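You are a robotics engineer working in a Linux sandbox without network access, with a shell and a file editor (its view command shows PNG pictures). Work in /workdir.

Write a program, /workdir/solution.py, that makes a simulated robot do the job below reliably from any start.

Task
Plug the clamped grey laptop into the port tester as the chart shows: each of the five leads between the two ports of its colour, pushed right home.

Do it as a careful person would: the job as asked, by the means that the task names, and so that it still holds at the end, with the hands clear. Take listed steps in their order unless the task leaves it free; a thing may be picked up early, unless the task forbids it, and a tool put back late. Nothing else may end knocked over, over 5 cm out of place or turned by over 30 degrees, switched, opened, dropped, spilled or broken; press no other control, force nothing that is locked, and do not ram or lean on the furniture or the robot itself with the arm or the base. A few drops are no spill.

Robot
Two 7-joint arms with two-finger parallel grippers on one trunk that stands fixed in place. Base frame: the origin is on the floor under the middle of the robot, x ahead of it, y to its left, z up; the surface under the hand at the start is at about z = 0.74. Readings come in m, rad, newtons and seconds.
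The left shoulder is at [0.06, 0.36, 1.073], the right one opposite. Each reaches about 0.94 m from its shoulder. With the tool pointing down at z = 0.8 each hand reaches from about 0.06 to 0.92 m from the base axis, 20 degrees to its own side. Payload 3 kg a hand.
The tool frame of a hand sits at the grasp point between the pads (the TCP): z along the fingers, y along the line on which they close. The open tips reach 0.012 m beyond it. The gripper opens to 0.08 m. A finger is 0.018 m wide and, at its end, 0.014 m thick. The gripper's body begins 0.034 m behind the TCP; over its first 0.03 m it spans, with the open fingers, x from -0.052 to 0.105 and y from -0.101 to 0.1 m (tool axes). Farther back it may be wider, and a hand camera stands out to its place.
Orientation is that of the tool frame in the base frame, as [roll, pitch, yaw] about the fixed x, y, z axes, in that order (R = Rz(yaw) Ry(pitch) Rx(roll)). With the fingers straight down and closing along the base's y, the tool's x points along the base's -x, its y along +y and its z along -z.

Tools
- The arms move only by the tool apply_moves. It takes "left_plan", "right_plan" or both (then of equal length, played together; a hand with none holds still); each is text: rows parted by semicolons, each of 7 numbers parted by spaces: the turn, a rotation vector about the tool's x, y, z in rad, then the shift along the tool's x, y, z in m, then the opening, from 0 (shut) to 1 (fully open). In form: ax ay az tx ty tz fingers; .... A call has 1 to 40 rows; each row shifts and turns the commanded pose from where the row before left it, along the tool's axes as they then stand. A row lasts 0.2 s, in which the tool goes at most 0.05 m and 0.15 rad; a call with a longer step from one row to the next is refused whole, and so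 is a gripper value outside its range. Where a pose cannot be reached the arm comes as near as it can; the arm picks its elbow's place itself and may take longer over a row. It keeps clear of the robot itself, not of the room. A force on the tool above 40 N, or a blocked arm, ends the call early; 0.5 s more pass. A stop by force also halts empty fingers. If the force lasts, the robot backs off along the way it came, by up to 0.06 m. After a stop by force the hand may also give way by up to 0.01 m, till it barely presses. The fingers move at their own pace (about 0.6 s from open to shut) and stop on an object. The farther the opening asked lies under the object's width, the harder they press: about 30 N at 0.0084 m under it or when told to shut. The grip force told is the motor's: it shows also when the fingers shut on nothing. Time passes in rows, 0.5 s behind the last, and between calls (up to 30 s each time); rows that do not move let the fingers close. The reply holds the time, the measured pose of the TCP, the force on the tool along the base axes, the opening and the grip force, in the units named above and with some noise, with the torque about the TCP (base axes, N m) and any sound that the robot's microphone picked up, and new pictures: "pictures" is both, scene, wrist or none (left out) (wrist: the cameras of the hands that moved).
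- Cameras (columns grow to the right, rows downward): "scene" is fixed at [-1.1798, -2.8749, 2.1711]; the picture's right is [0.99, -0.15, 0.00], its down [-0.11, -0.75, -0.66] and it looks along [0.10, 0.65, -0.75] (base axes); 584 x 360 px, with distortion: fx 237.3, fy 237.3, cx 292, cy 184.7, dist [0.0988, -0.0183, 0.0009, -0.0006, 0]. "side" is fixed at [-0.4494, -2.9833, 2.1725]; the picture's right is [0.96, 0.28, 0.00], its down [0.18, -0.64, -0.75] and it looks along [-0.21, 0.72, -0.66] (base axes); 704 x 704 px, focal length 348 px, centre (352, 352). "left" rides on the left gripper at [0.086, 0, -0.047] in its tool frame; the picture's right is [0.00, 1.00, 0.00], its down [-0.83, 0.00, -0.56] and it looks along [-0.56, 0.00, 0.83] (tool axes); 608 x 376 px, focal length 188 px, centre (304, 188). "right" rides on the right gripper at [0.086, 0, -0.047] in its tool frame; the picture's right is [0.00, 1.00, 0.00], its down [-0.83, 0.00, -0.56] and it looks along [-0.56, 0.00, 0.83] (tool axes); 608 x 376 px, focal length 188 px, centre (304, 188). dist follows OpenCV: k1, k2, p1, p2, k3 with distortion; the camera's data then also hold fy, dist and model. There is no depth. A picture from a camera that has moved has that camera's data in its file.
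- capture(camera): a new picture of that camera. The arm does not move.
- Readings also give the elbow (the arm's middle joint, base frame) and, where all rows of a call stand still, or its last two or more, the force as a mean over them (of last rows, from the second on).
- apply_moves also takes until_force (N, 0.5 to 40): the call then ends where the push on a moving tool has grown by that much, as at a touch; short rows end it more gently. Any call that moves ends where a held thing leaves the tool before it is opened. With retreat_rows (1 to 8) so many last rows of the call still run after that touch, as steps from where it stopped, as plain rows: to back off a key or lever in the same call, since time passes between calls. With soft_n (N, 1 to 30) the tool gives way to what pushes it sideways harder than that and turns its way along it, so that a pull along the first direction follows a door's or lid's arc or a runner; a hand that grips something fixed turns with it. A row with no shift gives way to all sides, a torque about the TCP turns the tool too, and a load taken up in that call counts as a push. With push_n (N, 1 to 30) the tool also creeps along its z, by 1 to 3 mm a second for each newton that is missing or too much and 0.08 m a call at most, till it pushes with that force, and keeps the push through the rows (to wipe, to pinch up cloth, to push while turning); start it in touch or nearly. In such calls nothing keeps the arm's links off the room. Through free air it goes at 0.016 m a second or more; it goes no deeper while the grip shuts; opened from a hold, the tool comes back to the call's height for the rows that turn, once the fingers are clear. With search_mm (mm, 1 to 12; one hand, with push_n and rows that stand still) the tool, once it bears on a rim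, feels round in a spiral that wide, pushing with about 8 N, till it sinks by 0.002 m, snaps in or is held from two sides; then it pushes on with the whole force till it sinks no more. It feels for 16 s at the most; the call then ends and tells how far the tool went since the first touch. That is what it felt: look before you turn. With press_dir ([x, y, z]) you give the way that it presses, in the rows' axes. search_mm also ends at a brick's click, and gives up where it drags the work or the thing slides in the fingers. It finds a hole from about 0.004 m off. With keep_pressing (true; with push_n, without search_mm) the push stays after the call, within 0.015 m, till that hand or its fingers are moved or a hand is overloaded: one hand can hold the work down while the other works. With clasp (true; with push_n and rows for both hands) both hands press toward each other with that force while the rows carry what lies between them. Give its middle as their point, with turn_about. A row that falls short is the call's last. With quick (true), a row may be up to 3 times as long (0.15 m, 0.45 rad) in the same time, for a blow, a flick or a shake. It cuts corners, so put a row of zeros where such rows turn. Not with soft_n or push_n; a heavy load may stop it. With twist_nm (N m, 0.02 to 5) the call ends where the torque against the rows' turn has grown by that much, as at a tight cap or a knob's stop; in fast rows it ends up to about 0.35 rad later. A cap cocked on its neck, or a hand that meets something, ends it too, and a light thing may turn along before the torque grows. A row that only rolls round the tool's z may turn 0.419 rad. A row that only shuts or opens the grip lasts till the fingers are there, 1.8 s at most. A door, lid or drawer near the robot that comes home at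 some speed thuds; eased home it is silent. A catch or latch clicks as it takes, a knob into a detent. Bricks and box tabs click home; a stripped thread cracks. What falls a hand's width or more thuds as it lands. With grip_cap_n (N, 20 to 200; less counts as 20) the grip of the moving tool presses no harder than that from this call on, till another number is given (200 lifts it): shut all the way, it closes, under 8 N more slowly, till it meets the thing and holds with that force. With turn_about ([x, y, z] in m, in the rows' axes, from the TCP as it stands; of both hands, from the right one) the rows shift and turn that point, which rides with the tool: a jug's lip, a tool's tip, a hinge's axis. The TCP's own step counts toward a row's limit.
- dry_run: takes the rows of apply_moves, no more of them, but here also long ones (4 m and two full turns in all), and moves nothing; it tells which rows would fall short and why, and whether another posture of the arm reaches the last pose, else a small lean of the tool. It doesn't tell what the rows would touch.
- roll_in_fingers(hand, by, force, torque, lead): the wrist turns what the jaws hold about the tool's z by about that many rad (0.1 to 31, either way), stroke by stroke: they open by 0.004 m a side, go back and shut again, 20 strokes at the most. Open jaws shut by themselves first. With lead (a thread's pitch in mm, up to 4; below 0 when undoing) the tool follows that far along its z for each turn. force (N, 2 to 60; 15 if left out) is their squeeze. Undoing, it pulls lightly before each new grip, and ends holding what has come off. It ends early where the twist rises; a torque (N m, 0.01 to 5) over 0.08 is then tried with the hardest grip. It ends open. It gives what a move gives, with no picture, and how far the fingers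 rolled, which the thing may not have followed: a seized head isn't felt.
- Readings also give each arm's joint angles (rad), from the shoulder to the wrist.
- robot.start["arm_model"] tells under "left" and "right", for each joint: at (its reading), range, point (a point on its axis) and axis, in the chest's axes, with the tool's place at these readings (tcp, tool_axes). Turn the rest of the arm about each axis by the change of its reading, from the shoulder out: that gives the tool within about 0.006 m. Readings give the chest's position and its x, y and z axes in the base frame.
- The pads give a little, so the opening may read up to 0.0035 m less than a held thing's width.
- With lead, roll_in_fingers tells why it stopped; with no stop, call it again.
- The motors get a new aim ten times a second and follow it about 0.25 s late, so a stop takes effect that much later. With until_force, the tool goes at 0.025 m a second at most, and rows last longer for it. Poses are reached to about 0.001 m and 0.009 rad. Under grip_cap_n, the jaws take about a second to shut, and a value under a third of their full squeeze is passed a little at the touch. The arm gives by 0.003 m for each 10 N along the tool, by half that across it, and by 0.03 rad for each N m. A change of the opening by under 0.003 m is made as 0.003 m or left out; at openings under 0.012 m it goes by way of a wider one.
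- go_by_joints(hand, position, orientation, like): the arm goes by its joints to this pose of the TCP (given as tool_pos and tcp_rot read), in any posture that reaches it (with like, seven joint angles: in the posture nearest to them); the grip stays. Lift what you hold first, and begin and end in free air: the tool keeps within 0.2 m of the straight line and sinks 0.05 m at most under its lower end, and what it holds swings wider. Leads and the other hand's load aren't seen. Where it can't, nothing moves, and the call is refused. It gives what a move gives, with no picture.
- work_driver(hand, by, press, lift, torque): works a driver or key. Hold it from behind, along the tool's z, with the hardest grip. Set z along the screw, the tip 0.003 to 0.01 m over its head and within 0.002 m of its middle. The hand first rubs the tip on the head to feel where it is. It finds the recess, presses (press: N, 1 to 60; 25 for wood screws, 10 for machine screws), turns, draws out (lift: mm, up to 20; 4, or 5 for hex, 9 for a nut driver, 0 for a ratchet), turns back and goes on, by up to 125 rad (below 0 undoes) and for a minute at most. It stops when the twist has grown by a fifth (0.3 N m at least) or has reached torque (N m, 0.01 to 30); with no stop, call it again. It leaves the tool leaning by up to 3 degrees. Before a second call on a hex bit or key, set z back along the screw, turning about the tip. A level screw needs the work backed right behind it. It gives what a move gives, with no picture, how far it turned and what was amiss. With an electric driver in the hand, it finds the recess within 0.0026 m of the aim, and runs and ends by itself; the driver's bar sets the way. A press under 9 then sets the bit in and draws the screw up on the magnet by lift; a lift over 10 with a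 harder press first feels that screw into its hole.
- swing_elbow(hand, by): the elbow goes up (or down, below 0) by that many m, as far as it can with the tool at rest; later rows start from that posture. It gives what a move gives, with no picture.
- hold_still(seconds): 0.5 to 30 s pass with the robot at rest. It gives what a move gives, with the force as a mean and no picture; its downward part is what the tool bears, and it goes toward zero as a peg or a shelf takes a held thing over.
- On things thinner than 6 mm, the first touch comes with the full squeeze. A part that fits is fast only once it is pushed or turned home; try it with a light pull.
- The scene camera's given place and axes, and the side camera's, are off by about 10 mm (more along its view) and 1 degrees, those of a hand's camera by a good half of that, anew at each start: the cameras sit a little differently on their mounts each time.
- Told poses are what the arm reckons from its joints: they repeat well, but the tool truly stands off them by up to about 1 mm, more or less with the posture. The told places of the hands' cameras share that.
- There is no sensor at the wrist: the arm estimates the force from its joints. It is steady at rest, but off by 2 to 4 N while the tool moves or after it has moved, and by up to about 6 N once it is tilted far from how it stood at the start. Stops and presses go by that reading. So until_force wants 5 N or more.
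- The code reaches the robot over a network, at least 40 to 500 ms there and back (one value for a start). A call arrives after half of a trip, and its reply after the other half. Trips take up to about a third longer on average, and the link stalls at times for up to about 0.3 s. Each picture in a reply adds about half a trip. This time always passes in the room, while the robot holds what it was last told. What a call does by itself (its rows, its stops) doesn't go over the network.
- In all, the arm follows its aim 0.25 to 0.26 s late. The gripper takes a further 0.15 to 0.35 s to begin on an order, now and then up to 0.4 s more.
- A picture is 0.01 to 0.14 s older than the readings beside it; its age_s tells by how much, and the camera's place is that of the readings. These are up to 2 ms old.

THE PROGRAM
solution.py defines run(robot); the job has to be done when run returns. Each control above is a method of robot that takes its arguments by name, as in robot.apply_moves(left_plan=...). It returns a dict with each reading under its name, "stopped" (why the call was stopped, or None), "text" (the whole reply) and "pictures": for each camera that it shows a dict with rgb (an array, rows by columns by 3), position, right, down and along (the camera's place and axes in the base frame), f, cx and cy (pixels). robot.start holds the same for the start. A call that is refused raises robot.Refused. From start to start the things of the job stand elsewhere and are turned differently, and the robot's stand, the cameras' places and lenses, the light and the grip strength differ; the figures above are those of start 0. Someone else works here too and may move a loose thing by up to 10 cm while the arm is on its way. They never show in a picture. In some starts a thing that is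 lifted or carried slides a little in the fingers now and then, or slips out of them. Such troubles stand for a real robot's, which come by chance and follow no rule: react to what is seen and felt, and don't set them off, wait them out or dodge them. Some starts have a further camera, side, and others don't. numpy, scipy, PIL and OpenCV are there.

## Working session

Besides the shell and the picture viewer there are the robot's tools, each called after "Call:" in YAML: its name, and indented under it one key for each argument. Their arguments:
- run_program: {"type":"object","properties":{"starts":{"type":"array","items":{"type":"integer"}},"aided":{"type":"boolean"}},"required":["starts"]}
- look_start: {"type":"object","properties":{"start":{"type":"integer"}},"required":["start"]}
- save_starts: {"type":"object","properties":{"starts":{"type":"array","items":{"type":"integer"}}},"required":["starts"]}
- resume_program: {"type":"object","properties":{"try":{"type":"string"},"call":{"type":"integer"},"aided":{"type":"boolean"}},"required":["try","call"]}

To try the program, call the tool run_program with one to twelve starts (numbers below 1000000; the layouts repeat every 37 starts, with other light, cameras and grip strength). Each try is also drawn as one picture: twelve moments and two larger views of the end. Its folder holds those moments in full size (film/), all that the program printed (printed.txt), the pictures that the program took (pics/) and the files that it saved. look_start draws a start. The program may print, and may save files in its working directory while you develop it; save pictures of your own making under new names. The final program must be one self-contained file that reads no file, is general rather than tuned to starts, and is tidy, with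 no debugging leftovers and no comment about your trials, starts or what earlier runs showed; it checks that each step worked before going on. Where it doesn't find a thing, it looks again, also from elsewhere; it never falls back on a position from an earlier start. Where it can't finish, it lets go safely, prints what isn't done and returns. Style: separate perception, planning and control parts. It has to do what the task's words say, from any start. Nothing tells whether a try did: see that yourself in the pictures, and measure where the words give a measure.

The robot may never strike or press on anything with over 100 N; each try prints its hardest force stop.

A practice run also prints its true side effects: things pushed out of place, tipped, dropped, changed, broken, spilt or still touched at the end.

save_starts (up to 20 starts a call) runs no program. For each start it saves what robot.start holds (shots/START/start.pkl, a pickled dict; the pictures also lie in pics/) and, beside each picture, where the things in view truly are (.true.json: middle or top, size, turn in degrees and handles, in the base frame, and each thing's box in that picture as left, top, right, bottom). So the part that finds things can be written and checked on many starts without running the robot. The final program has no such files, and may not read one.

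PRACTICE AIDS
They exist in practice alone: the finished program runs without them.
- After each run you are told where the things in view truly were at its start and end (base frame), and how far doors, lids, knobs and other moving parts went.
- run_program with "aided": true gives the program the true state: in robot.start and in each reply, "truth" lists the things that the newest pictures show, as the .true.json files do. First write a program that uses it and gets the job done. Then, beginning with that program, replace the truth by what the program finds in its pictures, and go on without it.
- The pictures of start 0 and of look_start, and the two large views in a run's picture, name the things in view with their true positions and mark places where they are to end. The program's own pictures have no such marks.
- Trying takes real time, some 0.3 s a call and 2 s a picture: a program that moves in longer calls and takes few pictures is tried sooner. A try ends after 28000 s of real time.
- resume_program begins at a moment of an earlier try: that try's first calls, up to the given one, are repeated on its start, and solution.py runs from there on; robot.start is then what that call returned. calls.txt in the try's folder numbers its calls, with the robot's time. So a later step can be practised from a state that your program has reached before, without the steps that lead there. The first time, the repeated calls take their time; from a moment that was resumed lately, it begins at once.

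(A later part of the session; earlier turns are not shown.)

```bash
cd /workdir; cat dev/src/70_job.py dev/debug.py dev/brief.py dev/aim.py dev/lib.py
```

```text
def note(*words):
    pass


class Job:
    """The whole job, step by step."""

    MAX_STEPS = 45

    def __init__(self, robot):
        self.arms = Arms(robot)
        self.devices = []
        self.setbacks = Counter()

    @property
    def middle(self):
        """The point on the table halfway between the two rows of ports."""
        return np.mean([device.centre for device in self.devices], axis=0) - UP * PORT_HEIGHT

    @property
    def travel_height(self):
        return self.middle[2] + 0.115

    def find_devices(self):
        arms = self.arms
        for x, z in ((0.42, 0.98), (0.50, 0.95), (0.36, 0.95)):
            arms.move_both({'left': [Pose(np.array([x, 0.22, z]), 0.0, 0.3)],
                            'right': [Pose(np.array([x, -0.16, z]), 0.0, 0.3)]})
            found = []
            for side in SIDES:
                view = arms.look(side)
                arms.cameras[side].table_rgb = measure_table_colour(view)
                found.append(find_port_rows(view))
            if all(len(rows) == 2 for rows in found):
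                self.devices = [found[0][0], found[1][1]]
                if self.calibrate_cameras():
                    return True
        return False

    def calibrate_cameras(self):
        arms, views, agreeing = self.arms, {side: [] for side in SIDES}, {}
        poses = [Pose(np.array([-0.10, 0.0, 0.09]), 0.0, 0.4), Pose(np.array([-0.07, -0.04, 0.07]), 0.5, 0.35),
                 Pose(np.array([-0.06, 0.0, 0.06]), 0.0, 0.0), Pose(np.array([-0.07, 0.04, 0.07]), -0.5, 0.35),
                 Pose(np.array([-0.06, 0.0, 0.05]), 0.0, 0.45)]
        for pose in poses:
            arms.move_both({side: [pose.shifted(device.centre + (0, outward, 0))]
                            for side, device, outward in zip(SIDES, self.devices, (0.015, -0.015))})
            for side, device in zip(SIDES, self.devices):
                views[side].append(arms.look(side))
                if pose is poses[0] and calibrate(arms.cameras[side], device, views[side], (0.03, 0.004)) < 2:
                    return False
        for side, device in zip(SIDES, self.devices):
            agreeing[side] = calibrate(arms.cameras[side], device, views[side], (0.015, 0.004, 0.002))
            note('calibrated', side, agreeing[side], device.centre, device.yaw, arms.cameras[side].mount)
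        return min(agreeing.values()) >= 10

    def survey(self):
        """Look over the table with both hands."""
        arms = self.arms
        goals = {}
        for side, y in zip(SIDES, (0.16, -0.16)):
            arms.opening[side] = 0.03
            goals[side] = arms.route(side, Pose(self.middle + (-0.13, y, 0.16), 0.0, -0.3), self.travel_height)
        arms.move_both(goals)
        return Survey([arms.look(side) for side in SIDES], self.devices)

    def resting_pose(self, side):
        return Pose(np.array([max(0.36, self.middle[0] - 0.3), 0.33 if side == 'left' else -0.36,
                              self.middle[2] + 0.28]))

    def pick(self, step):
        """Take hold of the plug or its cord. Returns whether the hand holds it."""
        arms, grasp, plug = self.arms, step.grasp, step.plug
        side = grasp.side
        idle, = set(SIDES) - {side}
        arms.opening[side] = grasp.opening
        hover = grasp.pose.shifted(UP * 0.06)
        arms.move_both({side: arms.route(side, hover, self.travel_height), idle: [self.resting_pose(idle)]})
        if np.linalg.norm(arms.position(side) - hover.position) > 0.006:
            note('hover not reached', arms.position(side) - hover.position, arms.reading['stopped'])
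            return False
        close_up = Survey([arms.look(side)], self.devices)
        seen = close_up.fit_plug(plug.colour, plug.position, plug.heading + np.radians([-15, 0, 15]), 0.008)
        note('close up', seen.quality, (seen.position - plug.position) * 1000, wrap(seen.heading - plug.heading))
        pose = grasp.pose
        if step.action != 'drag':
            if seen.quality < PLUG_QUALITY or np.linalg.norm(seen.position - plug.position) > 0.006:
                return False
            pose = pose.shifted(seen.position - plug.position)
        note('opening', arms.width(side), grasp.opening)
        arms.move(side, pose.shifted(UP * 0.02), step=0.02)
        for aside in (0.0, 0.002, -0.002):
            goal = pose.shifted(pose.axes[:, 1] * aside + UP * 0.0012)
            if aside:
                arms.move(side, arms.pose(side).shifted(UP * 0.004), goal.shifted(UP * 0.018), step=0.01)
            arms.move(side, goal, step=0.003, until_force=6)
            note('down', (arms.position(side) - pose.position) @ pose.axes * 1000, arms.reading['stopped'])
            if arms.position(side)[2] - pose.position[2] < 0.0055:
                break
        else:
            return False
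        arms.set_opening(side, 0.0)
        grasp.to_plug[2] -= arms.position(side)[2] - pose.position[2]
        note('grip', arms.width(side), (arms.position(side) - pose.position) * 1000)
        return -0.0035 < arms.width(side) - grasp.width < 0.002

    def let_go(self, side):
        """Open a little and rise."""
        arms = self.arms
        arms.set_opening(side, min(FULL_OPENING, arms.width(side) + 0.009))
        arms.move(side, arms.pose(side).at_height(self.travel_height), step=0.02)

    def park(self, step):
        arms, side = self.arms, step.grasp.side
        lift = 0.02 if step.action == 'drag' else 0.035
        here = arms.pose(side)
        away = here.shifted(UP * lift + (min(0.0, self.middle[0] - 0.115 - here.position[0]), 0, 0))
        arms.move(side, here.shifted(UP * lift), away, step.parking.shifted(UP * lift),
                  step.parking.shifted(UP * 0.01), step=0.02)
        arms.move(side, step.parking.shifted(UP * -0.002), step=0.003, until_force=6)
        return True

    def insert(self, step):
        arms, grasp, device, colour = self.arms, step.grasp, step.device, step.plug.colour
        side, kind = grasp.side, KINDS[colour]
        arms.look(side)
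        ready = port_pose(grasp, device, colour, 0.03)
        height = self.middle[2] + 0.09
        arms.move(side, *arms.route(side, ready, height), step=0.025)
        note('carried', arms.width(side), arms.reading['stopped'])
        if arms.width(side) < grasp.width - 0.0035:
            return False
        arms.look(side)
        for aside, up in ((0, 0), (0, 2.5), (0, -2.5), (2.5, 0), (-2.5, 0), (0, 5), (0, -5)):
            offset = device.axes @ (0, aside, up) / 1000
            start = port_pose(grasp, device, colour, 0.004).shifted(offset)
            arms.move(side, start, step=0.01)
            arms.move(side, start)
            snaps = arms.sounds['snap']
            home = port_pose(grasp, device, colour, kind.front - kind.tip).shifted(offset)
            for force in (26, 32):
                arms.move(side, home.shifted(device.axes[:, 0] * 0.014), step=0.002, until_force=force)
                note('push', aside, up, (arms.position(side) - home.position) @ device.axes * 1000,
                     arms.reading.get('heard'), arms.width(side), str(arms.reading['stopped'])[:18])
                if arms.sounds['snap'] > snaps:
                    device.seated.add(colour)
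                    return True
                if (arms.position(side) - home.position) @ device.axes[:, 0] < kind.front - kind.tip + 0.002:
                    break
        arms.move(side, ready, step=0.01)
        arms.move(side, ready.shifted((-0.08, 0, 0)), ready.shifted((-0.08, 0, 0.004 - PORT_HEIGHT + kind.height / 2)), step=0.02)
        return False

    def missing(self):
        return [(colour, device) for colour in COLOURS for device in self.devices if colour not in device.seated]

    def work(self):
        for _ in range(self.MAX_STEPS):
            wanted = Counter(colour for colour, _ in self.missing())
            if not wanted:
                return
            survey = self.survey()
            leads = [plugs for colour, count in wanted.items() if (plugs := survey.find_plugs(colour, count))]
            step = choose_step(leads, survey, self.devices, self.setbacks)
            note('step', survey, leads, step)
            if step is None:
                return
            done = self.pick(step) and (self.insert(step) if step.action == 'insert' else self.park(step))
            self.let_go(step.grasp.side)
            self.setbacks[step.plug.colour, step.action] += 0.0 if done and step.action == 'insert' else 0.3 if done else 0.7
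            note('done', done, dict(self.arms.sounds))


def run(robot):
    job = Job(robot)
    if not job.find_devices():
        print('Not done: the ports were not found.')
        return
    job.work()
    job.survey()
    print('Not done:', [colour for colour, _ in job.missing()]) if job.missing() else print('Done.')


import pickle, time, traceback
_LOG = open('log.txt', 'w'); _REC = []; _STATE = {}
_BGR = {'yellow': (0, 220, 255), 'blue': (255, 90, 30), 'red': (30, 30, 255), 'white': (255, 255, 255), 'green': (40, 220, 40)}
def _fmt(w):
    if isinstance(w, np.ndarray): return '[' + ' '.join('%.4g' % round(float(v), 4 if _STATE.get('fine') else 1) for v in w.ravel()) + ']'
    if isinstance(w, float): return '%.4g' % w
    return str(w)[:70].replace('stopped in row','stop').replace(' hand): the force on the tool','')
def _draw(sv, leads, step):
    im = np.zeros(sv.seen.shape + (3,), np.float32) + 40 * sv.seen[..., None]
    for c in COLOURS: im = np.maximum(im, sv.maps[c][..., None] * np.float32(_BGR[c]) * 0.85)
    im = np.ascontiguousarray(im.astype(np.uint8))
    px = lambda p: tuple(int(v) for v in sv.cells(np.asarray(p))[::-1])
    for p in sum(leads, []):
        cv2.arrowedLine(im, px(p.position), px(p.position + 0.035 * heading_vector(p.heading)), (255, 0, 255), 1)
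    if step:
        g = step.grasp
        for pose, col in ((g.pose, (255, 255, 0)), (step.parking, (0, 140, 255))):
            if pose is None: continue
            for f in finger_corners(g.opening):
                pts = pose.position + f[f[:, 2] > 0] @ pose.axes.T
                cv2.polylines(im, [cv2.convexHull(np.int32([px(q) for q in pts]))], True, col, 1)
            pts = pose.position + box_corners((-.022, -.103, -.034), (.022, .103, -.034)) @ pose.axes.T
            cv2.polylines(im, [cv2.convexHull(np.int32([px(q) for q in pts]))], True, col, 1)
    return im[::-1, ::-1].copy()
def note(*words):
    job = _STATE['job']; t = job.arms.reading['t']
    _STATE['fine'] = words[0] in ('step', 'calibrated')
    if words[0] == 'step':
        _, sv, leads, step = words; n = _STATE['n'] = _STATE.get('n', 0) + 1
        im = _draw(sv, leads, step)
        words = ['STEP', n, 'pic', len(_REC), ' '.join('%s%.2f' % (p.colour[0], p.quality) for p in sum(leads, []))]
        if step:
            g = step.grasp; p = step.plug
            words += ['\n    ', step.action, p.colour, 'LT'[step.device is job.devices[1]], g.side, 'at', (p.position - job.middle)[:2].round(3), 'head', round(np.degrees(p.heading)),
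                      'yaw', round(np.degrees(g.pose.yaw)), 'tilt', g.pose.tilt, 'open', round(g.opening, 3), 'cost', round(g.cost, 2), round(step.cost, 2)]
            cv2.putText(im, '%d %s %s %s' % (n, step.action, p.colour, g.side), (5, 20), 0, 0.7, (255, 255, 255), 2)
        cv2.imwrite('map%02d.png' % n, im)
    print('%6.1f' % t, *map(_fmt, words), file=_LOG, flush=True)
_look = Arms.look
def _look2(self, side):
    real = self.robot
    class Spy:
        def capture(_, **k):
            r = real.capture(**k); _STATE['last'] = r; return r
    self.robot = Spy()
    try: v = _look(self, side)
    finally: self.robot = real
    r = _STATE['last']; job = _STATE['job']
    pic = dict(r['pictures'][side]); name = 'v%03d.png' % len(_REC)
    cv2.imwrite(name, np.asarray(pic.pop('rgb'))[..., ::-1])
    _REC.append(dict(side=side, pic=pic, file=name, truth=r.get('truth'), pos=self.position(side), axes=self.axes(side), width=self.width(side),
                     caller=traceback.extract_stack()[-2].name, t=self.reading['t'], step=_STATE.get('n', 0), seated=[set(d.seated) for d in job.devices]))
    return v
Arms.look = _look2
_init = Job.__init__
def _init2(self, robot):
    _init(self, robot); _STATE['job'] = self
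Job.__init__ = _init2
_run = run
def run(robot):
    try: _run(robot)
    except Exception:
        traceback.print_exc(file=_LOG); print(traceback.format_exc()[-600:])
    finally:
        job = _STATE['job']; _LOG.flush()
        pickle.dump(dict(views=_REC, devices=[(d.centre, d.yaw, d.colours) for d in job.devices],
                         cameras={s: (c.mount, c.table_rgb) for s, c in job.arms.cameras.items()}), open('rec.pkl', 'wb'))
import sys,re
# one line per step
for f in sys.argv[1:]:
    print('==',f); out=''
    for l in open(f+'/log.txt'):
        w=l.split()
        if len(w)<2: continue
        if w[1]=='STEP': print(out); out='%2s v%s n%d'%(w[2],w[4],len(w)-5)
        elif w[0] in('insert','park','drag','flip','turn','press'): out+=' %s %s %s %s %s h%s y%s t%s c%s'%(w[0][:4],w[1][:3],w[2],w[3][0],re.search(r'\[.*\]',l).group().replace('0.','.'),w[w.index('head')+1],w[w.index('yaw')+1],w[w.index('tilt')+1],w[-1])
        elif w[1]=='close': out+=' q%.2f'%float(w[3])
        elif w[1]=='down':
            z=-float(re.search(r'\[(.*)\]',l).group(1).split()[2])
            if z>3: out+=' HIGH%.0f'%z
        elif w[1]=='grip': out+=' g%.1f'%(float(w[2])*1000)
        elif w[1]=='carried':
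            out+=' c%.1f'%(float(w[2])*1000)+('' if w[3]=='None' else ' STOP')
        elif w[1]=='push': out+=' p%s%s'%(re.search(r'\[(.*)\]',l).group(1).split()[0],'S' if 'snap' in l else '')+('POP' if 'pop' in l else '')
        elif w[1]=='done': out+=' OK' if w[2]=='True' else ' FAIL'; out+=' pop%s'%re.search(r"pop': (\d+)",l).group(1) if 'pop' in l else ''
        elif w[1] in('opening','calibrated'): pass
        else: out+=' <'+' '.join(w[1:])[:90]+'>'
    print(out)
exec(open('/workdir/dev/lib.py').read())
import re
rows=[]
for d in sys.argv[1:]:
    r=pickle.load(open(d+'/rec.pkl','rb')); log=open(d+'/log.txt').read()
    devs=[Device(*x) for x in r['devices']]
    things=lambda v:(v['truth']['things'] if isinstance(v['truth'],dict) else v['truth'])
    # true row centres from seated plugs
    est=[[],[]]
    for v in r['views']:
        if v['caller'] not in('survey','<listcomp>'): continue
        for t in things(v):
            if t['name'].endswith('plug') and t['centre'][2]>0.785:
                c=t['name'].split()[0]
                for i,dv in enumerate(devs):
                    if c in v['seated'][i] and abs(t['centre'][1]-dv.port(c)[1])<0.01: est[i].append([t['centre'][0]+KINDS[c].front,t['centre'][1]-dv.offset(c),t['centre'][2]])
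    tc=[np.mean(e,0) if e else dv.centre for e,dv in zip(est,devs)]
    print(d,'calib error mm',[((dv.centre-c)*1000).round(1).tolist() for dv,c in zip(devs,tc)],[round(dv.yaw,3) for dv in devs])
    for blk in log.split(' STEP ')[1:]:
        n=int(blk.split()[0]); m=re.search(r'insert (\w+) ([LT]) (\w+).*head (-?\d+) yaw (-?\d+) tilt ([\d.]+)',blk); p=re.findall(r'push (\S+) (\S+) \[(.*)\] (\w+)',blk)
        if not m or not p: continue
        c=m.group(1); i='LT'.index(m.group(2)); v=[v for v in r['views'] if v['caller']=='insert' and v['step']==n][-1]
        t=min([t for t in things(v) if t['name'].endswith('plug')],key=lambda t:np.linalg.norm(np.array(t['centre'])-v['pos']))
        z=np.mean(t['foot_top_z'])*0.5+t['centre'][2]*0.5
        ey=(t['centre'][1]-tc[i][1]-devs[i].offset(c))*1000; ez=(z-tc[i][2])*1000
        k=next((j for j,q in enumerate(p) if q[3]=='snap'),-1)
        print('   %2d %-6s %s %s skew%4d tilt %-4s ax %4.1f  ey %4.1f ez %4.1f pitch %3d yaw %4d first [%s] snap@%d'%(n,c,m.group(2),m.group(3)[0],int(m.group(5))-int(m.group(4)),m.group(6),(t['centre'][0]-v['pos'][0])*1000,ey,ez,t['tilt']-90,t['yaw'],p[0][2],k))
import glob,pickle,json,time,sys
for _f in sorted(glob.glob('/workdir/dev/src/*.py')): exec(compile(open(_f).read(),_f,'exec'))
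BGR={'yellow':(0,220,255),'blue':(255,90,30),'red':(30,30,255),'white':(255,255,255),'green':(40,220,40)}
def true_plugs(truth):
    th=truth['things'] if isinstance(truth,dict) else truth
    return [(t['name'].split()[0],np.array(t['centre']),np.radians(t['yaw']+90),t.get('tilt'),t.get('foot_top_z')) for t in th if t['name'].endswith('plug')]
def draw_survey(sv,plugs):
    im=np.zeros(sv.seen.shape+(3,),np.float32)+40*sv.seen[...,None]
    for c in COLOURS: im=np.maximum(im,sv.maps[c][...,None]*np.float32(BGR[c])*0.8)
    im=np.ascontiguousarray(im.astype(np.uint8))
    px=lambda p:tuple(int(v) for v in sv.cells(np.asarray(p))[::-1])
    for p in plugs:
        cv2.arrowedLine(im,px(p.position),px(p.position+0.035*heading_vector(p.heading)),(255,0,255),1)
        if p.cord is not None:
            for q in p.cord[::2]: cv2.circle(im,px(q),0,(0,0,0),-1)
    return im[::-1,::-1].copy()
```

```bash
cd /workdir; python3 dev/brief.py runs/011_start13 runs/011_start27 runs/011_start1 | cut -c1-220; ls runs/011_start13 | head -30; ls shots | wc -l
```

```text
== runs/011_start13

 1 v14 n9 park blu L r [-.028 -.005] h120 y84 t0 c2.22 q0.98 HIGH9 g14.1 OK
 2 v17 n9 inse blu L l [-.093 -.02] h33 y33 t0 c0.3 q0.90 HIGH14 g13.3 c13.3 p-9.6 p-9.7 p-8.7 p-0.8 p3.7 p4.8 p5.2 p5.3 p5.4 p5.3 p4.7 p4.8 FAIL
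 3 v22 n8 park yel L l [-.049 .064] h-63 y-18 t0.3 c2.23 q0.98 g11.1 OK
 4 v25 n8 inse yel L l [-.087 .096] h-21 y-21 t0 c0.33 q0.93 g11.1 c11.1 p-8.2 p-0.2S OK
 5 v30 n7 inse gre T r [-.148 .022] h-66 y-66 t0 c0.3 q0.97 g9.2 c9.2 p0.6S OK
 6 v35 n7 inse gre L l [-.073 .029] h-36 y-18 t0 c0.53 q0.96 g9.2 c9.2 p-0.1S OK
 7 v40 n5 inse red L l [-.163 .092] h-69 y-24 t0 c1.48 q0.93 HIGH5 g28.9 FAIL
 8 v43 n6 inse yel T l [-.058 .236] h21 y12 t0.3 c0.53 q0.52 FAIL
 9 v46 n7 inse yel T l [-.056 .238] h24 y15 t0.3 c0.71 q0.55 FAIL
10 v49 n6 park blu L r [-.177 .154] h102 y111 t0 c2.55 q0.91 g15.5 OK
11 v52 n7 park yel T l [-.056 .237] h27 y18 t0.3 c1.65 q0.56 FAIL
12 v55 n7 inse yel T l [-.056 .237] h27 y18 t0.3 c0.76 q0.55 FAIL
13 v58 n6 inse blu L l [-.1 .113] h9 y9 t0 c0.65 q0.96 g13.3 c13.3 p-10.5 p-10.6 p-10.4 p-10.3 p-10.6 p-10.4 p-10.1 FAIL
14 v63 n6 drag blu L l [-.117 .197] h3 y-3 t0 c2.54 q-inf g3.0 OK
15 v66 n6 inse blu L l [-.112 .143] h9 y9 t0 c0.19 q0.97 g13.3 c13.3 p-10.4 p-10.5 p-10.3 p-10.4 p-10.4 p-10.3 p-10.3 FAIL
16 v71 n6 drag blu L l [-.127 .193] h24 y-2 t0 c2.78 q-inf g3.0 OK
17 v74 n7 park yel T l [-.054 .238] h27 y18 t0.3 c1.65 q0.55 FAIL
18 v77 n5 park blu L l [-.121 .16] h21 y21 t0 c1.09 q0.96 g14.8 OK
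19 v80 n7 inse yel T l [-.054 .238] h27 y18 t0.3 c0.79 q0.57 FAIL
20 v83 n7 park yel T l [-.056 .236] h27 y18 t0.3 c1.6 q0.57 FAIL
21 v86 n7 inse yel T l [-.056 .237] h27 y18 t0.3 c0.76 q0.55 FAIL
22 v89 n6 park blu L l [-.12 .14] h3 y3 t0 c1.12 q0.97 g14.8 OK
23 v92 n7 park yel T l [-.059 .235] h27 y18 t0.3 c1.55 q0.56 FAIL
24 v95 n7 inse yel T l [-.055 .237] h27 y18 t0.3 c0.75 q0.56 FAIL
25 v98 n6 inse blu L l [-.121 .13] h3 y3 t0 c0.2 q0.97 g13.3 c13.3 p-10.9 p-10.7 p-11 p-10.9 p-10.5 p-10.6 p-10.7 FAIL
26 v103 n6 drag blu L l [-.131 .193] h21 y2 t0 c2.57 q-inf g3.0 OK
27 v106 n6 park blu L l [-.123 .15] h12 y12 t0 c1.1 q0.97 g15.2 OK
28 v109 n6 park blu L l [-.122 .138] h3 y3 t0 c1.12 q0.97 g13.3 OK
29 v112 n6 park blu L l [-.121 .139] h3 y3 t0 c1.11 q0.97 g14.8 OK
30 v115 n5 inse blu L l [-.121 .14] h3 y3 t0 c0.18 q0.96 g13.3 c13.3 p-10.8 p-10.8 p-10.7 p-10.5 p-10.3 p-10.4 p-10.2 FAIL
31 v120 n5 drag blu L l [-.132 .194] h21 y11 t0 c2.53 q-inf g3.0 OK
32 v123 n6 park blu L l [-.122 .161] h12 y12 t0 c1.08 q0.97 g15.2 OK
33 v126 n5 park blu L l [-.121 .14] h0 y0 t0 c1.13 q0.97 g13.7 OK
34 v129 n5 inse blu L l [-.121 .141] h3 y3 t0 c0.15 q0.97 g13.3 c13.3 p-9.7 p-9.8 p-9.6 p-9.8 p-9.6 p-9.5 p-9 p-9.4 p-9.4 FAIL
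35 v134 n4 drag blu L l [-.134 .195] h27 y14 t0 c2.5 q-inf g3.0 OK
36 v137 n5 park blu L l [-.123 .15] h9 y9 t0 c1.1 q0.97 g14.4 OK
37 v140 n5 park blu L l [-.121 .14] h0 y0 t0 c1.13 q0.97 g13.3 OK
38 v143 n5 inse blu L l [-.122 .141] h0 y0 t0 c0.17 q0.97 g13.3 c13.3 p-10.5 p-10.2 p-10.5 p-10.5 p-10.3 p-10.2 p-10.2 FAIL
39 v148 n6 drag blu L l [-.132 .194] h30 y6 t0 c2.6 q-inf g3.0 OK
40 v151 n6 park blu L l [-.121 .161] h12 y12 t0 c1.09 q0.97 g13.7 OK
41 v154 n6 inse whi T r [-.185 -.144] h123 y123 t0 c1.15 q0.95 g16.3 c16.3 p2S OK
42 v159 n5 inse whi L r [-.218 -.163] h123 y123 t0.15 c0.86 q0.93 g16.3 c16.3 p3S OK
43 v164 n4 park red L l [-.192 .094] h-120 y-165 t0 c1.67 q0.67 g28.9 FAIL
44 v167 n4 inse red L l [-.191 .098] h-123 y-159 t0 c1.05 q0.66 g22.6 c22.6 p-9.1 p-10.9 p-8.4 p-0.9 p3.9 p4.9 p4.9 p5.2 p8.3 p7.8 p10.7 FAIL
45 v172 n5 drag red L l [-.224 .075] h-96 y-91 t0 c2.79 q-inf g3.0 OK
== runs/011_start27

 1 v14 n10 park blu L r [-.034 -.011] h123 y87 t0 c2.15 q0.98 g14.1 OK
 2 v17 n10 inse blu L l [-.089 .004] h30 y21 t0 c0.09 q0.96 g14.1 c14.1 p2.7S OK
 3 v22 n9 drag blu T l [.009 .013] h36 y-4 t0.3 c2.69 q0.97 g2.7 OK
 4 v25 n9 inse blu T r [-.104 -.035] h-24 y-24 t0 c0.02 q0.97 g14.1 c14.1 p-0S OK
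 5 v30 n8 inse yel T r [-.095 .067] h-81 y-45 t0.15 c1.28 q0.96 g10.8 c10.8 p-2.1 p1.2 p-3.4 p0.5 p0.9 p4.1 p7.8 p9.2 p9.4 p9.4 p9.1 p9.3 p9.2 p9.3 FAIL
 6 v35 n8 inse yel T r [-.105 -.1] h30 y30 t0 c0.05 q0.87 g12.3 c12.3 p-1.7 p3 p2.8 p5.2 p5.1 p5.1 p5.2 p5 p5.2 p5.4 p5.3 p5.3 p4.9 p5.3 FAIL
 7 v40 n8 park yel T l [-.127 -.111] h6 y6 t0 c1.05 q0.91 g10.2 OK
 8 v43 n8 park yel T l [-.128 -.112] h0 y0 t0 c1.07 q0.91 g10.2 OK
 9 v46 n8 inse yel T r [-.128 -.112] h0 y0 t0 c0.07 q0.90 g10.2 c10.2 p1.8S OK
10 v51 n7 park yel L l [-.041 .063] h6 y6 t0.3 c1.45 q0.95 g10.2 OK
11 v54 n7 inse yel L l [-.098 .093] h9 y9 t0 c0.13 q0.94 g10.2 c10.2 p4S OK
12 v59 n6 drag red T l [-.189 .108] h-75 y-77 t0 c2.46 q0.85 g2.4 OK
13 v62 n6 inse red T r [-.19 -.004] h-15 y-15 t0 c0.21 q0.97 g20.1 c20.1 p0.7S OK
14 v67 n5 park red L l [-.151 .116] h9 y-171 t0 c2.82 q0.74 g19.8 OK
15 v70 n5 inse red L l [-.153 .091] h33 y-12 t0 c2.2 q0.96 g27.3 FAIL
16 v73 n5 drag red L r [-.16 .087] h27 y77 t0 c2.98 q-inf g3.0 OK
17 v76 n5 inse red L l [-.212 -.017] h75 y66 t0 c0.27 q0.98 g19.8 c19.8 p-1.8 p3.3S OK
18 v81 n4 inse whi T r [-.211 -.069] h96 y96 t0 c0.06 q0.96 g15.9 c15.9 p1.3S OK
19 v86 n3 inse whi L l [-.262 -.087] h96 y60 t0 c1.05 q0.90 g15.9 c15.9 p0.7 p0.9 p-4.3 p-1.7 p0.9 p0.9 p-1.2 p-0.8 p-0.5 p3.5 p5.9 p6.2 p7.2 p7.3 FAIL
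20 v91 n3 drag whi L r [-.13 .117] h21 y123 t0 c2.92 q0.88 g2.7 OK
21 v94 n3 drag whi L r [-.164 .071] h-177 y151 t0 c3.04 q0.66 g0.0 FAIL
22 v97 n2 inse gre L l [-.248 .068] h-93 y-93 t0 c0.24 q0.99 g8.7 c8.7 p-0.4S OK
23 v102 n1 park gre T l [-.287 .068] h-96 y-96 t0 c1.24 q0.98 g8.7 OK
24 v105 n1 inse gre T r [-.247 .09] h-18 y-18 t0 c0.28 q0.97 g8.7 c8.7 p-0.7S OK
25 v110 n0
== runs/011_start1

 1 v14 n10 inse blu L r [-.103 -.073] h60 y60 t0.15 c1.13 q0.96 g14.1 c0.0 STOP FAIL
 2 v18 n10 drag blu L l [-.092 -.078] h51 y49 t0 c2.54 q0.86 g2.1 OK
 3 v21 n10 inse blu T l [-.074 -.093] h54 y27 t0.15 c0.68 q0.96 g14.1 c14.1 p-3.5S OK
 4 v26 n9 park blu L l [-.083 -.02] h27 y27 t0.3 c1.75 q0.94 g14.1 OK
 5 v29 n9 inse blu L l [-.159 .012] h24 y24 t0 c0.24 q0.93 g14.1 c14.1 p-9.9 p1.4S OK
 6 v34 n8 inse yel L l [-.084 .017] h-60 y-42 t0.3 c1.23 q0.98 g10.9 c10.9 p0.5S OK
 7 v39 n7 park yel T l [-.118 -.002] h-60 y-51 t0 c2.35 q0.93 g10.9 OK
 8 v42 n7 inse yel T l [-.094 .026] h-15 y-15 t0 c0.41 q0.94 g10.9 c10.9 p2.6S OK
 9 v47 n6 drag red T l [-.19 .054] h-84 y-90 t0 c2.75 q-inf g2.5 OK
10 v50 n6 inse red T r [-.264 -.055] h36 y36 t0 c0.12 <hover not reached [0 -0 0.1] stop 7 (left hand): the arm was blocked; the commanded pose> FAIL
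11 v52 n6 inse red T r [-.264 -.054] h36 y36 t0 c0.14 <hover not reached [0 -0 0] stop 7 (left hand): the arm was blocked; the commanded pose> FAIL
12 v54 n6 park red T l [-.263 -.054] h36 y36 t0 c1.17 q0.97 g19.9 OK
13 v57 n6 park red T l [-.252 -.004] h18 y18 t0 c1.08 q0.97 g20.8 OK
14 v60 n6 inse red T r [-.251 -.04] h3 y3 t0 c0.22 q0.98 g19.9 c19.9 p1.4S OK
15 v65 n5 drag red L r [-.157 .052] h-9 y76 t0 c3.32 q-inf g2.3 OK
16 v68 n5 park red L l [-.191 -.051] h54 y36 t0 c2.58 q0.95 g20.6 OK
17 v71 n5 inse red L l [-.231 -.046] h36 y36 t0 c0.02 q0.99 g19.9 c19.9 p-3.5 p0.6 p-4.3 p-3.7 p-1.1 p-1.1 p0.7 p3.2 p-2.7 p-1.7 p-1.2 p-1.1 p-1.2 p-1.2 FAIL
18 v76 n5 park red L l [-.121 .147] h51 y24 t0 c3.31 q0.97 HIGH8 HIGH8 g20.4 OK
19 v79 n4 park red L r [-.164 .128] h57 y75 t0 c1.5 <hover not reached [0 -0.3 0.1] stop 3 (left passed its limit a> FAIL
20 v81 n4 inse red L l [-.164 .128] h57 y57 t0 c0 q0.81 HIGH5 g19.7 c19.7 p-8.1 p-2 p1.1S OK
21 v86 n3 inse whi T r [-.149 -.062] h78 y60 t0 c0.57 q0.87 HIGH4 g15.8 c15.8 p-1.8S OK
22 v91 n2 inse gre L l [-.256 .109] h-99 y-99 t0 c0.07 q0.98 g9.0 c9.0 p-7.3 p-1.4 p-7.9 p-6.7 p-2 p-1.7 p-6 p0.8 p4.3 p4.4 p5 p4.9 p4.6 p4.6 FAIL
23 v96 n2 inse gre T l [-.296 .113] h-117 y-117 t0.3 c0.36 q0.96 g9.0 c9.0 p-0S OK
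24 v101 n1 park gre L l [-.144 .084] h3 y-6 t0 c1.77 q0.97 g9.0 OK
25 v104 n1 inse gre L l [-.228 .137] h39 y39 t0 c0.08 q0.98 g9.5 c9.5 p-3.8 p4.4S OK
26 v109 n0
calls.txt
film
film.png
log.txt
map01.png
map02.png
map03.png
map04.png
map05.png
map06.png
map07.png
map08.png
map09.png
map10.png
map11.png
map12.png
map13.png
map14.png
map15.png
map16.png
map17.png
map18.png
map19.png
map20.png
map21.png
map22.png
map23.png
map24.png
map25.png
map26.png
37
```

View /workdir/start0/pics/000_left.png

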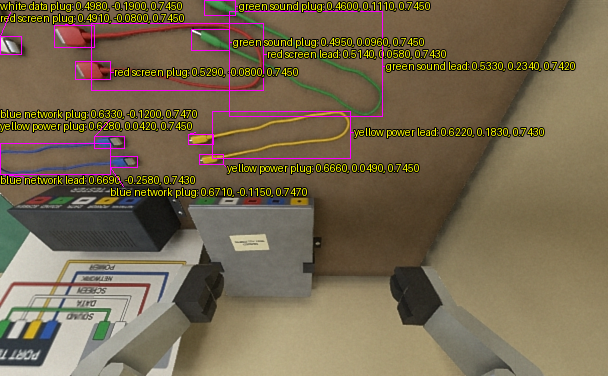

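```bash
cd /workdir; python3 dev/aim.py runs/010_start0 runs/011_start1 runs/011_start27 runs/011_start6 | cut -c1-130; cat dev/crops.py; python3 - <<'E'
import pickle
r=pickle.load(open('/workdir/runs/010_start0/rec.pkl','rb'))
v=[v for v in r['views'] if v['caller']=='insert']
print([x['file'] for x in v])
t=v[0]['truth']; t=t['things'] if isinstance(t,dict) else t
for x in t[:40]:
    if 'plug' in x['name']: print(x); break
print([x['name'] for x in t])
E
```

```text
runs/010_start0 calib error mm [[-0.8, 0.1, -1.3], [-1.7, -0.1, -0.5]] [np.float64(-0.004), np.float64(-0.008)]
    3 blue   L l skew -18 tilt 0.15 ax  4.3  ey  0.0 ez  1.3 pitch   1 yaw  -91 first [-0.2805 -0.3626 -0.0767] snap@0
    4 blue   T r skew   0 tilt 0.3  ax  4.5  ey -0.3 ez -1.2 pitch   0 yaw  -90 first [3.5 0.5 0.6] snap@0
    5 yellow T r skew   9 tilt 0    ax  1.2  ey -0.3 ez -1.2 pitch   0 yaw  -91 first [-6.2 0.3 -0.2] snap@1
    6 yellow L l skew  45 tilt 0.3  ax  9.9  ey -0.0 ez -1.7 pitch   0 yaw  -89 first [-0.2192 0.0212 -0.0767] snap@0
    7 red    T r skew   0 tilt 0    ax -2.3  ey -0.3 ez -1.0 pitch   0 yaw  -91 first [5.7 0.5 0.4] snap@0
    8 red    L l skew   0 tilt 0    ax  2.4  ey  1.0 ez -0.7 pitch   1 yaw  -90 first [-4.2 -0.4 -1.1] snap@1
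   10 white  T r skew   0 tilt 0    ax  2.5  ey  0.7 ez -2.0 pitch   0 yaw  -91 first [1.4 0.3 -0.3] snap@0
   12 white  L l skew   0 tilt 0    ax  0.6  ey  0.0 ez -2.7 pitch   0 yaw  -90 first [1.7 -0.5 0.9] snap@0
   13 green  L l skew   0 tilt 0    ax  3.0  ey  1.0 ez -1.7 pitch   0 yaw  -90 first [-2.8 -0.1 0.5] snap@1
   15 green  T r skew   0 tilt 0    ax -0.1  ey  0.7 ez  1.0 pitch   0 yaw  -91 first [2 0.5 -0.6] snap@0
runs/011_start1 calib error mm [[-0.8, -1.5, -1.9], [-1.7, 0.2, -0.7]] [np.float64(-0.003), np.float64(0.0)]
    3 blue   T l skew -27 tilt 0.15 ax 11.1  ey  1.8 ez  0.1 pitch   0 yaw  -92 first [-3.5 -1.2 0.1] snap@0
    5 blue   L l skew   0 tilt 0    ax  3.6  ey -0.1 ez -1.5 pitch  -2 yaw  -90 first [-9.9 0.1 0.4] snap@1
    6 yellow L l skew  18 tilt 0.3  ax  6.7  ey -1.1 ez -0.5 pitch   0 yaw  -90 first [0.5 0.8 0.4] snap@0
    8 yellow T l skew   0 tilt 0    ax  3.7  ey  0.8 ez  2.1 pitch  -7 yaw  -90 first [2.6 -0.9 -1.8] snap@0
   14 red    T r skew   0 tilt 0    ax  3.9  ey -0.2 ez  0.1 pitch  -2 yaw  -90 first [1.4 -0.1 -0.5] snap@0
   17 red    L l skew   0 tilt 0    ax  3.8  ey -1.1 ez -1.5 pitch   0 yaw  -90 first [-3.5 0.5 -1.2] snap@-1
   20 red    L l skew   0 tilt 0    ax  3.6  ey -0.1 ez -1.8 pitch   0 yaw  -91 first [-8.1 -0 -1.8] snap@2
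   21 white  T r skew -18 tilt 0    ax  8.0  ey -0.2 ez -1.9 pitch  -1 yaw  -91 first [-1.8 -0.1 -0.3] snap@0
   22 green  L l skew   0 tilt 0    ax  4.6  ey  0.9 ez -1.5 pitch   3 yaw  -90 first [-7.3 0.7 -0.2] snap@-1
   23 green  T l skew   0 tilt 0.3  ax  6.9  ey  0.8 ez -0.9 pitch   0 yaw  -90 first [-0 -0.8 -0.8] snap@0
   25 green  L l skew   0 tilt 0    ax  2.9  ey -1.1 ez -1.5 pitch   4 yaw   69 first [-3.8 0.6 -0.8] snap@1
runs/011_start27 calib error mm [[-0.4, -0.2, 0.8], [3.9, -1.5, -1.4]] [np.float64(0.019), np.float64(-0.011)]
    2 blue   L l skew  -9 tilt 0    ax  2.6  ey -0.8 ez -0.2 pitch  -1 yaw  -90 first [2.7 0.8 0.4] snap@0
    4 blue   T r skew   0 tilt 0    ax  2.6  ey -0.6 ez -3.1 pitch   0 yaw  -91 first [-0 1.3 0.2] snap@0
    5 yellow T r skew  36 tilt 0.15 ax  9.6  ey -0.6 ez -3.1 pitch  11 yaw  -90 first [-2.1 1.3 -3.1] snap@-1
    6 yellow T r skew   0 tilt 0    ax -2.9  ey -0.6 ez  0.2 pitch  15 yaw -118 first [-1.7 0.2 -2.9] snap@-1
    9 yellow T r skew   0 tilt 0    ax  0.4  ey -0.6 ez -2.1 pitch   0 yaw -117 first [1.8 1.1 0.2] snap@0
   11 yellow L l skew   0 tilt 0    ax  1.4  ey -1.8 ez -0.7 pitch   0 yaw   90 first [4 0.8 -0.1] snap@0
   13 red    T r skew   0 tilt 0    ax  2.5  ey -1.6 ez -2.8 pitch   0 yaw  -92 first [0.7 0.8 -0.1] snap@0
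   17 red    L l skew  -9 tilt 0    ax  5.0  ey -1.8 ez -0.7 pitch   1 yaw  -89 first [-1.8 0.3 -1.1] snap@1
   18 white  T r skew   0 tilt 0    ax  2.1  ey  0.4 ez -2.8 pitch   0 yaw  -90 first [1.3 1 0.7] snap@0
   19 white  L l skew -36 tilt 0    ax 10.1  ey -0.8 ez  0.1 pitch   0 yaw  -88 first [0.7 0.1 -3.4] snap@-1
   22 green  L l skew   0 tilt 0    ax  2.0  ey -0.8 ez -0.9 pitch   0 yaw  -89 first [-0.4 0.5 0.7] snap@0
   24 green  T r skew   0 tilt 0    ax  2.0  ey -1.6 ez -6.1 pitch   0 yaw  -91 first [-0.7 0.9 0.4] snap@0
runs/011_start6 calib error mm [[0.1, -0.9, -0.6], [-0.8, -0.1, -0.6]] [np.float64(0.003), np.float64(-0.004)]
    2 blue   L l skew   0 tilt 0    ax  3.2  ey -0.6 ez -3.0 pitch   0 yaw  -89 first [0.2 1 0.9] snap@0
    3 blue   T l skew  18 tilt 0.3  ax  3.9  ey -0.2 ez -1.0 pitch   0 yaw  -89 first [1.8 -0.4 0.8] snap@0
    4 yellow T l skew   9 tilt 0.3  ax  5.8  ey -0.2 ez -0.2 pitch   0 yaw  -90 first [0.7 -0.2 0.8] snap@0
    6 yellow L l skew   0 tilt 0    ax  2.1  ey -0.6 ez -0.3 pitch  -4 yaw  -90 first [1.8 0.9 0.7] snap@0
    9 red    T r skew   0 tilt 0.15 ax  4.1  ey  0.8 ez -1.7 pitch   0 yaw  -91 first [1.1 0.1 0.4] snap@0
   10 red    L l skew   0 tilt 0    ax  3.2  ey -1.6 ez  0.2 pitch   0 yaw  -91 first [-8.6 -0.9 -0.4] snap@1
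   11 white  T r skew   0 tilt 0.3  ax  6.1  ey -0.2 ez -0.2 pitch   0 yaw  -91 first [0.8 0 0.8] snap@0
   12 white  L l skew -27 tilt 0    ax  7.2  ey -1.6 ez -0.0 pitch   0 yaw  -91 first [-8 -0.3 -4.1] snap@-1
   14 white  L l skew   9 tilt 0    ax -0.7  ey -1.6 ez  4.2 pitch  18 yaw  -82 first [-3.4 -0.3 -0.4] snap@-1
   28 green  T r skew   0 tilt 0.15 ax  3.8  ey -1.2 ez -0.7 pitch  -1 yaw  -90 first [1.1 0.2 0.5] snap@0
   30 green  L l skew   9 tilt 0    ax  2.5  ey -2.6 ez -1.8 pitch  -1 yaw  -90 first [0.3 1.1 0.4] snap@0
import sys, cv2, numpy as np
# usage: crops.py out cols scale x0 y0 x1 y1 files...
out, cols, sc = sys.argv[1], int(sys.argv[2]), float(sys.argv[3]); x0,y0,x1,y1=map(int,sys.argv[4:8])
ims=[]
for f in sys.argv[8:]:
    im=cv2.resize(cv2.imread(f)[y0:y1,x0:x1],None,fx=sc,fy=sc,interpolation=cv2.INTER_CUBIC)
    cv2.putText(im,f.split('/')[-1][:-4],(4,14),0,0.5,(0,255,255),1); ims.append(im)
while len(ims)%cols: ims.append(ims[0]*0)
cv2.imwrite(out,np.vstack([np.hstack(ims[i:i+cols]) for i in range(0,len(ims),cols)]))
['v021.png', 'v022.png', 'v026.png', 'v027.png', 'v031.png', 'v032.png', 'v036.png', 'v037.png', 'v041.png', 'v042.png', 'v046.png', 'v047.png', 'v054.png', 'v055.png', 'v062.png', 'v063.png', 'v067.png', 'v068.png', 'v075.png', 'v076.png']
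{'name': 'yellow power plug', 'centre': [0.666, 0.049, 0.745], 'size': [0.012, 0.011, 0.046], 'yaw': -170.0, 'tilt': 90, 'foot_top_z': [0.74, 0.751]}
['yellow power lead', 'yellow power plug', 'yellow power plug', 'blue network lead', 'blue network plug', 'blue network plug', 'red screen lead', 'red screen plug', 'red screen plug', 'white data lead', 'white data plug', 'white data plug', 'green sound lead', 'green sound plug', 'green sound plug', 'port test chart']
```

```bash
cd /workdir; R=runs/010_start0; python3 dev/crops.py view/a.png 5 3 244 190 364 376 $R/v021.png $R/v031.png $R/v041.png $R/v054.png $R/v067.png $R/v022.png $R/v032.png $R/v042.png $R/v055.png $R/v068.png
```

```text
(no output)
```

View /workdir/view/a.png

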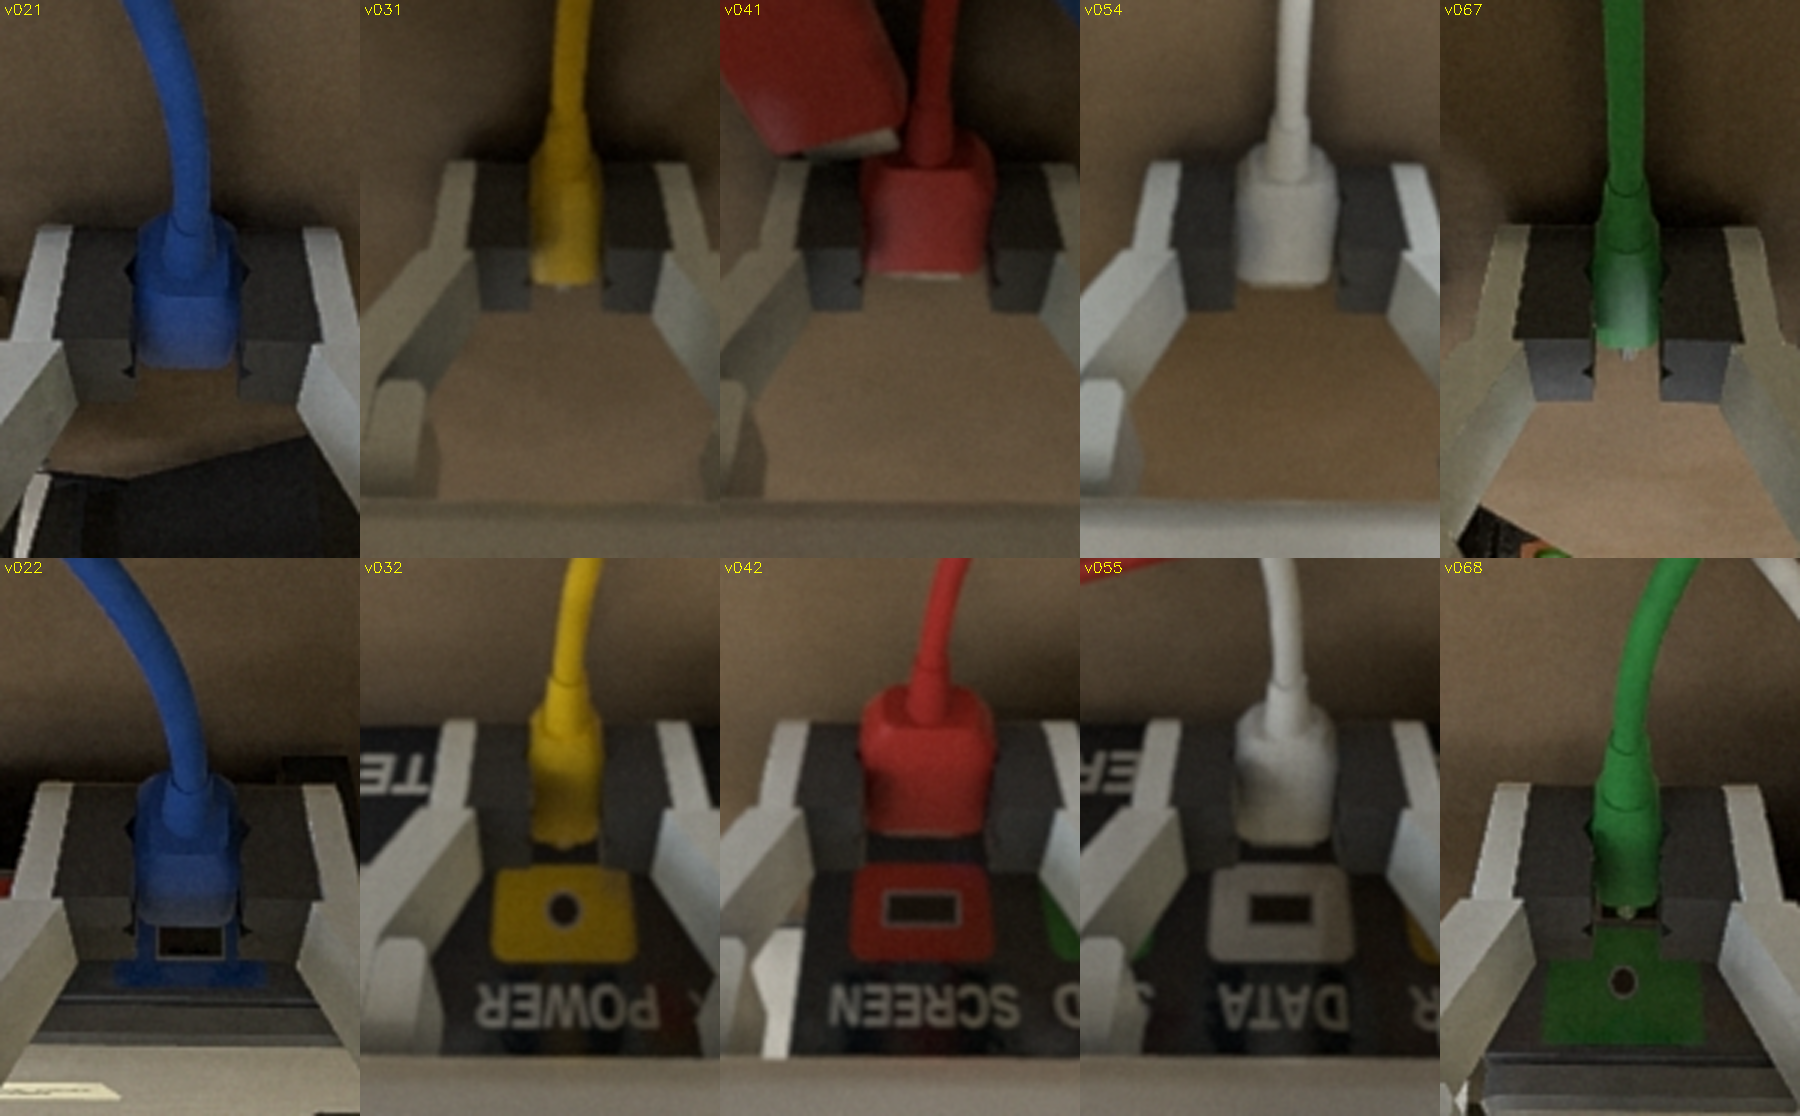

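```bash
cd /workdir; sed -n 30,36p runs/011_start1/calls.txt | cut -c1-200; cat dev/exp_elbow.py | head -40; head -c 2500 runs/012_start6/printed.txt; python3 - <<'E'
import pickle,json
s=pickle.load(open('/workdir/shots/0/start.pkl','rb'))
m=s['arm_model']
print(type(m), m.keys() if isinstance(m,dict) else '')
print(json.dumps(m['left'],default=lambda o:o.tolist())[:1500])
E
```

```text
30 32.6 s apply_moves
31 35.0 s apply_moves
32 35.1 s capture
33 35.4 s capture
34 42.3 s apply_moves
35 42.4 s capture
36 44.0 s apply_moves


def run(robot):
    arms=Arms(robot); out=open('log.txt','w')
    def go(x,y,z,yaw,tilt=0,side='left'):
        g=Pose(np.array([x,y,z]),np.radians(yaw),tilt); rows=arms.rows_through(side,[g]); mx=0
        for i in range(0,len(rows),6):
            arms.play({side:rows[i:i+6]}); mx=max(mx,abs(arms.reading[side+'_elbow'][1]))
        r=arms.reading
        print(side[0],x,y,z,yaw,tilt,'err',round(np.linalg.norm(arms.position(side)-g.position),3),round(np.degrees(arms.pose(side).yaw)-yaw),'elbow',np.round(r[side+'_elbow'],2),'max',round(mx,2),np.round(r[side+'_joint angles'],2),r['stopped'] or '',file=out,flush=True)
    arms.move('right',Pose(np.array([0.4,-0.45,1.05])))
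    go(.45,.13,.9,0,-.3); go(.36,.33,1.02,0); go(.45,.13,.9,0,-.3); go(.33,.0,.85,0); go(.33,.0,.85,-90); go(.33,.0,.85,40); go(.45,.13,.9,0,-.3); go(.36,.33,1.02,0)
    go(.45,.13,.9,0,-.3); go(.47,.17,.85,-150); go(.45,.13,.9,0,-.3); go(.36,.33,1.02,0); go(.45,.13,.9,0,-.3); go(.5,-.1,.85,60); go(.55,.2,.85,0);  go(.45,.13,.9,0,-.3); go(.45,.25,1.1,0); go(.45,.13,.9,0,-.3);go(.3,.1,.85,-110);go(.45,.13,.9,0,-.3)
    r=robot.swing_elbow(hand='left',by=0.05); print(r['text'][:200],r['left_elbow'],r['left_joint angles'],file=out)
    r=robot.swing_elbow(hand='left',by=-0.05); print(r['left_elbow'],r['left_joint angles'],file=out)
    print(robot.start['arm_model']['left'],file=out)
    print(robot.dry_run(left_plan='0 0 0 -0.6 0 0 1')['text'],file=out)
<class 'dict'> dict_keys(['left', 'right'])
{"at": [0.15115, 0.08762, 0.09879, 2.1005, -0.011, 0.95243, 0.25569], "range": [[-2.86234, 2.86234], [-1.72788, 1.72788], [-2.86234, 2.86234], [0.10472, 3.03687], [-2.86234, 2.86234], [-0.57596, 3.12414], [-3.64774, 2.07694]], "point": [[0.06, 0.36, 0.0], [0.06, 0.36, 0.0], [0.0873, 0.3558, 0.3148], [0.1669, 0.3355, 0.3076], [0.5164, 0.245, 0.1528], [0.5164, 0.245, 0.1528], [0.6017, 0.2227, 0.0459]], "axis": [[0.0, 0.0, -1.0], [0.1506, 0.9886, 0.0], [-0.0865, 0.0132, -0.9962], [0.247, 0.969, -0.0086], [-0.7892, 0.2064, 0.5784], [0.2532, 0.9674, 0.0004], [-0.0017, 0.0001, 1.0]], "slides": [false, false, false, false, false, false, false], "tcp": [0.6019, 0.2227, -0.0541], "tool_axes": [[-1.0, 0.0003, -0.0017], [0.0003, 1.0, -0.0001], [0.0017, -0.0001, -1.0]]}
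```

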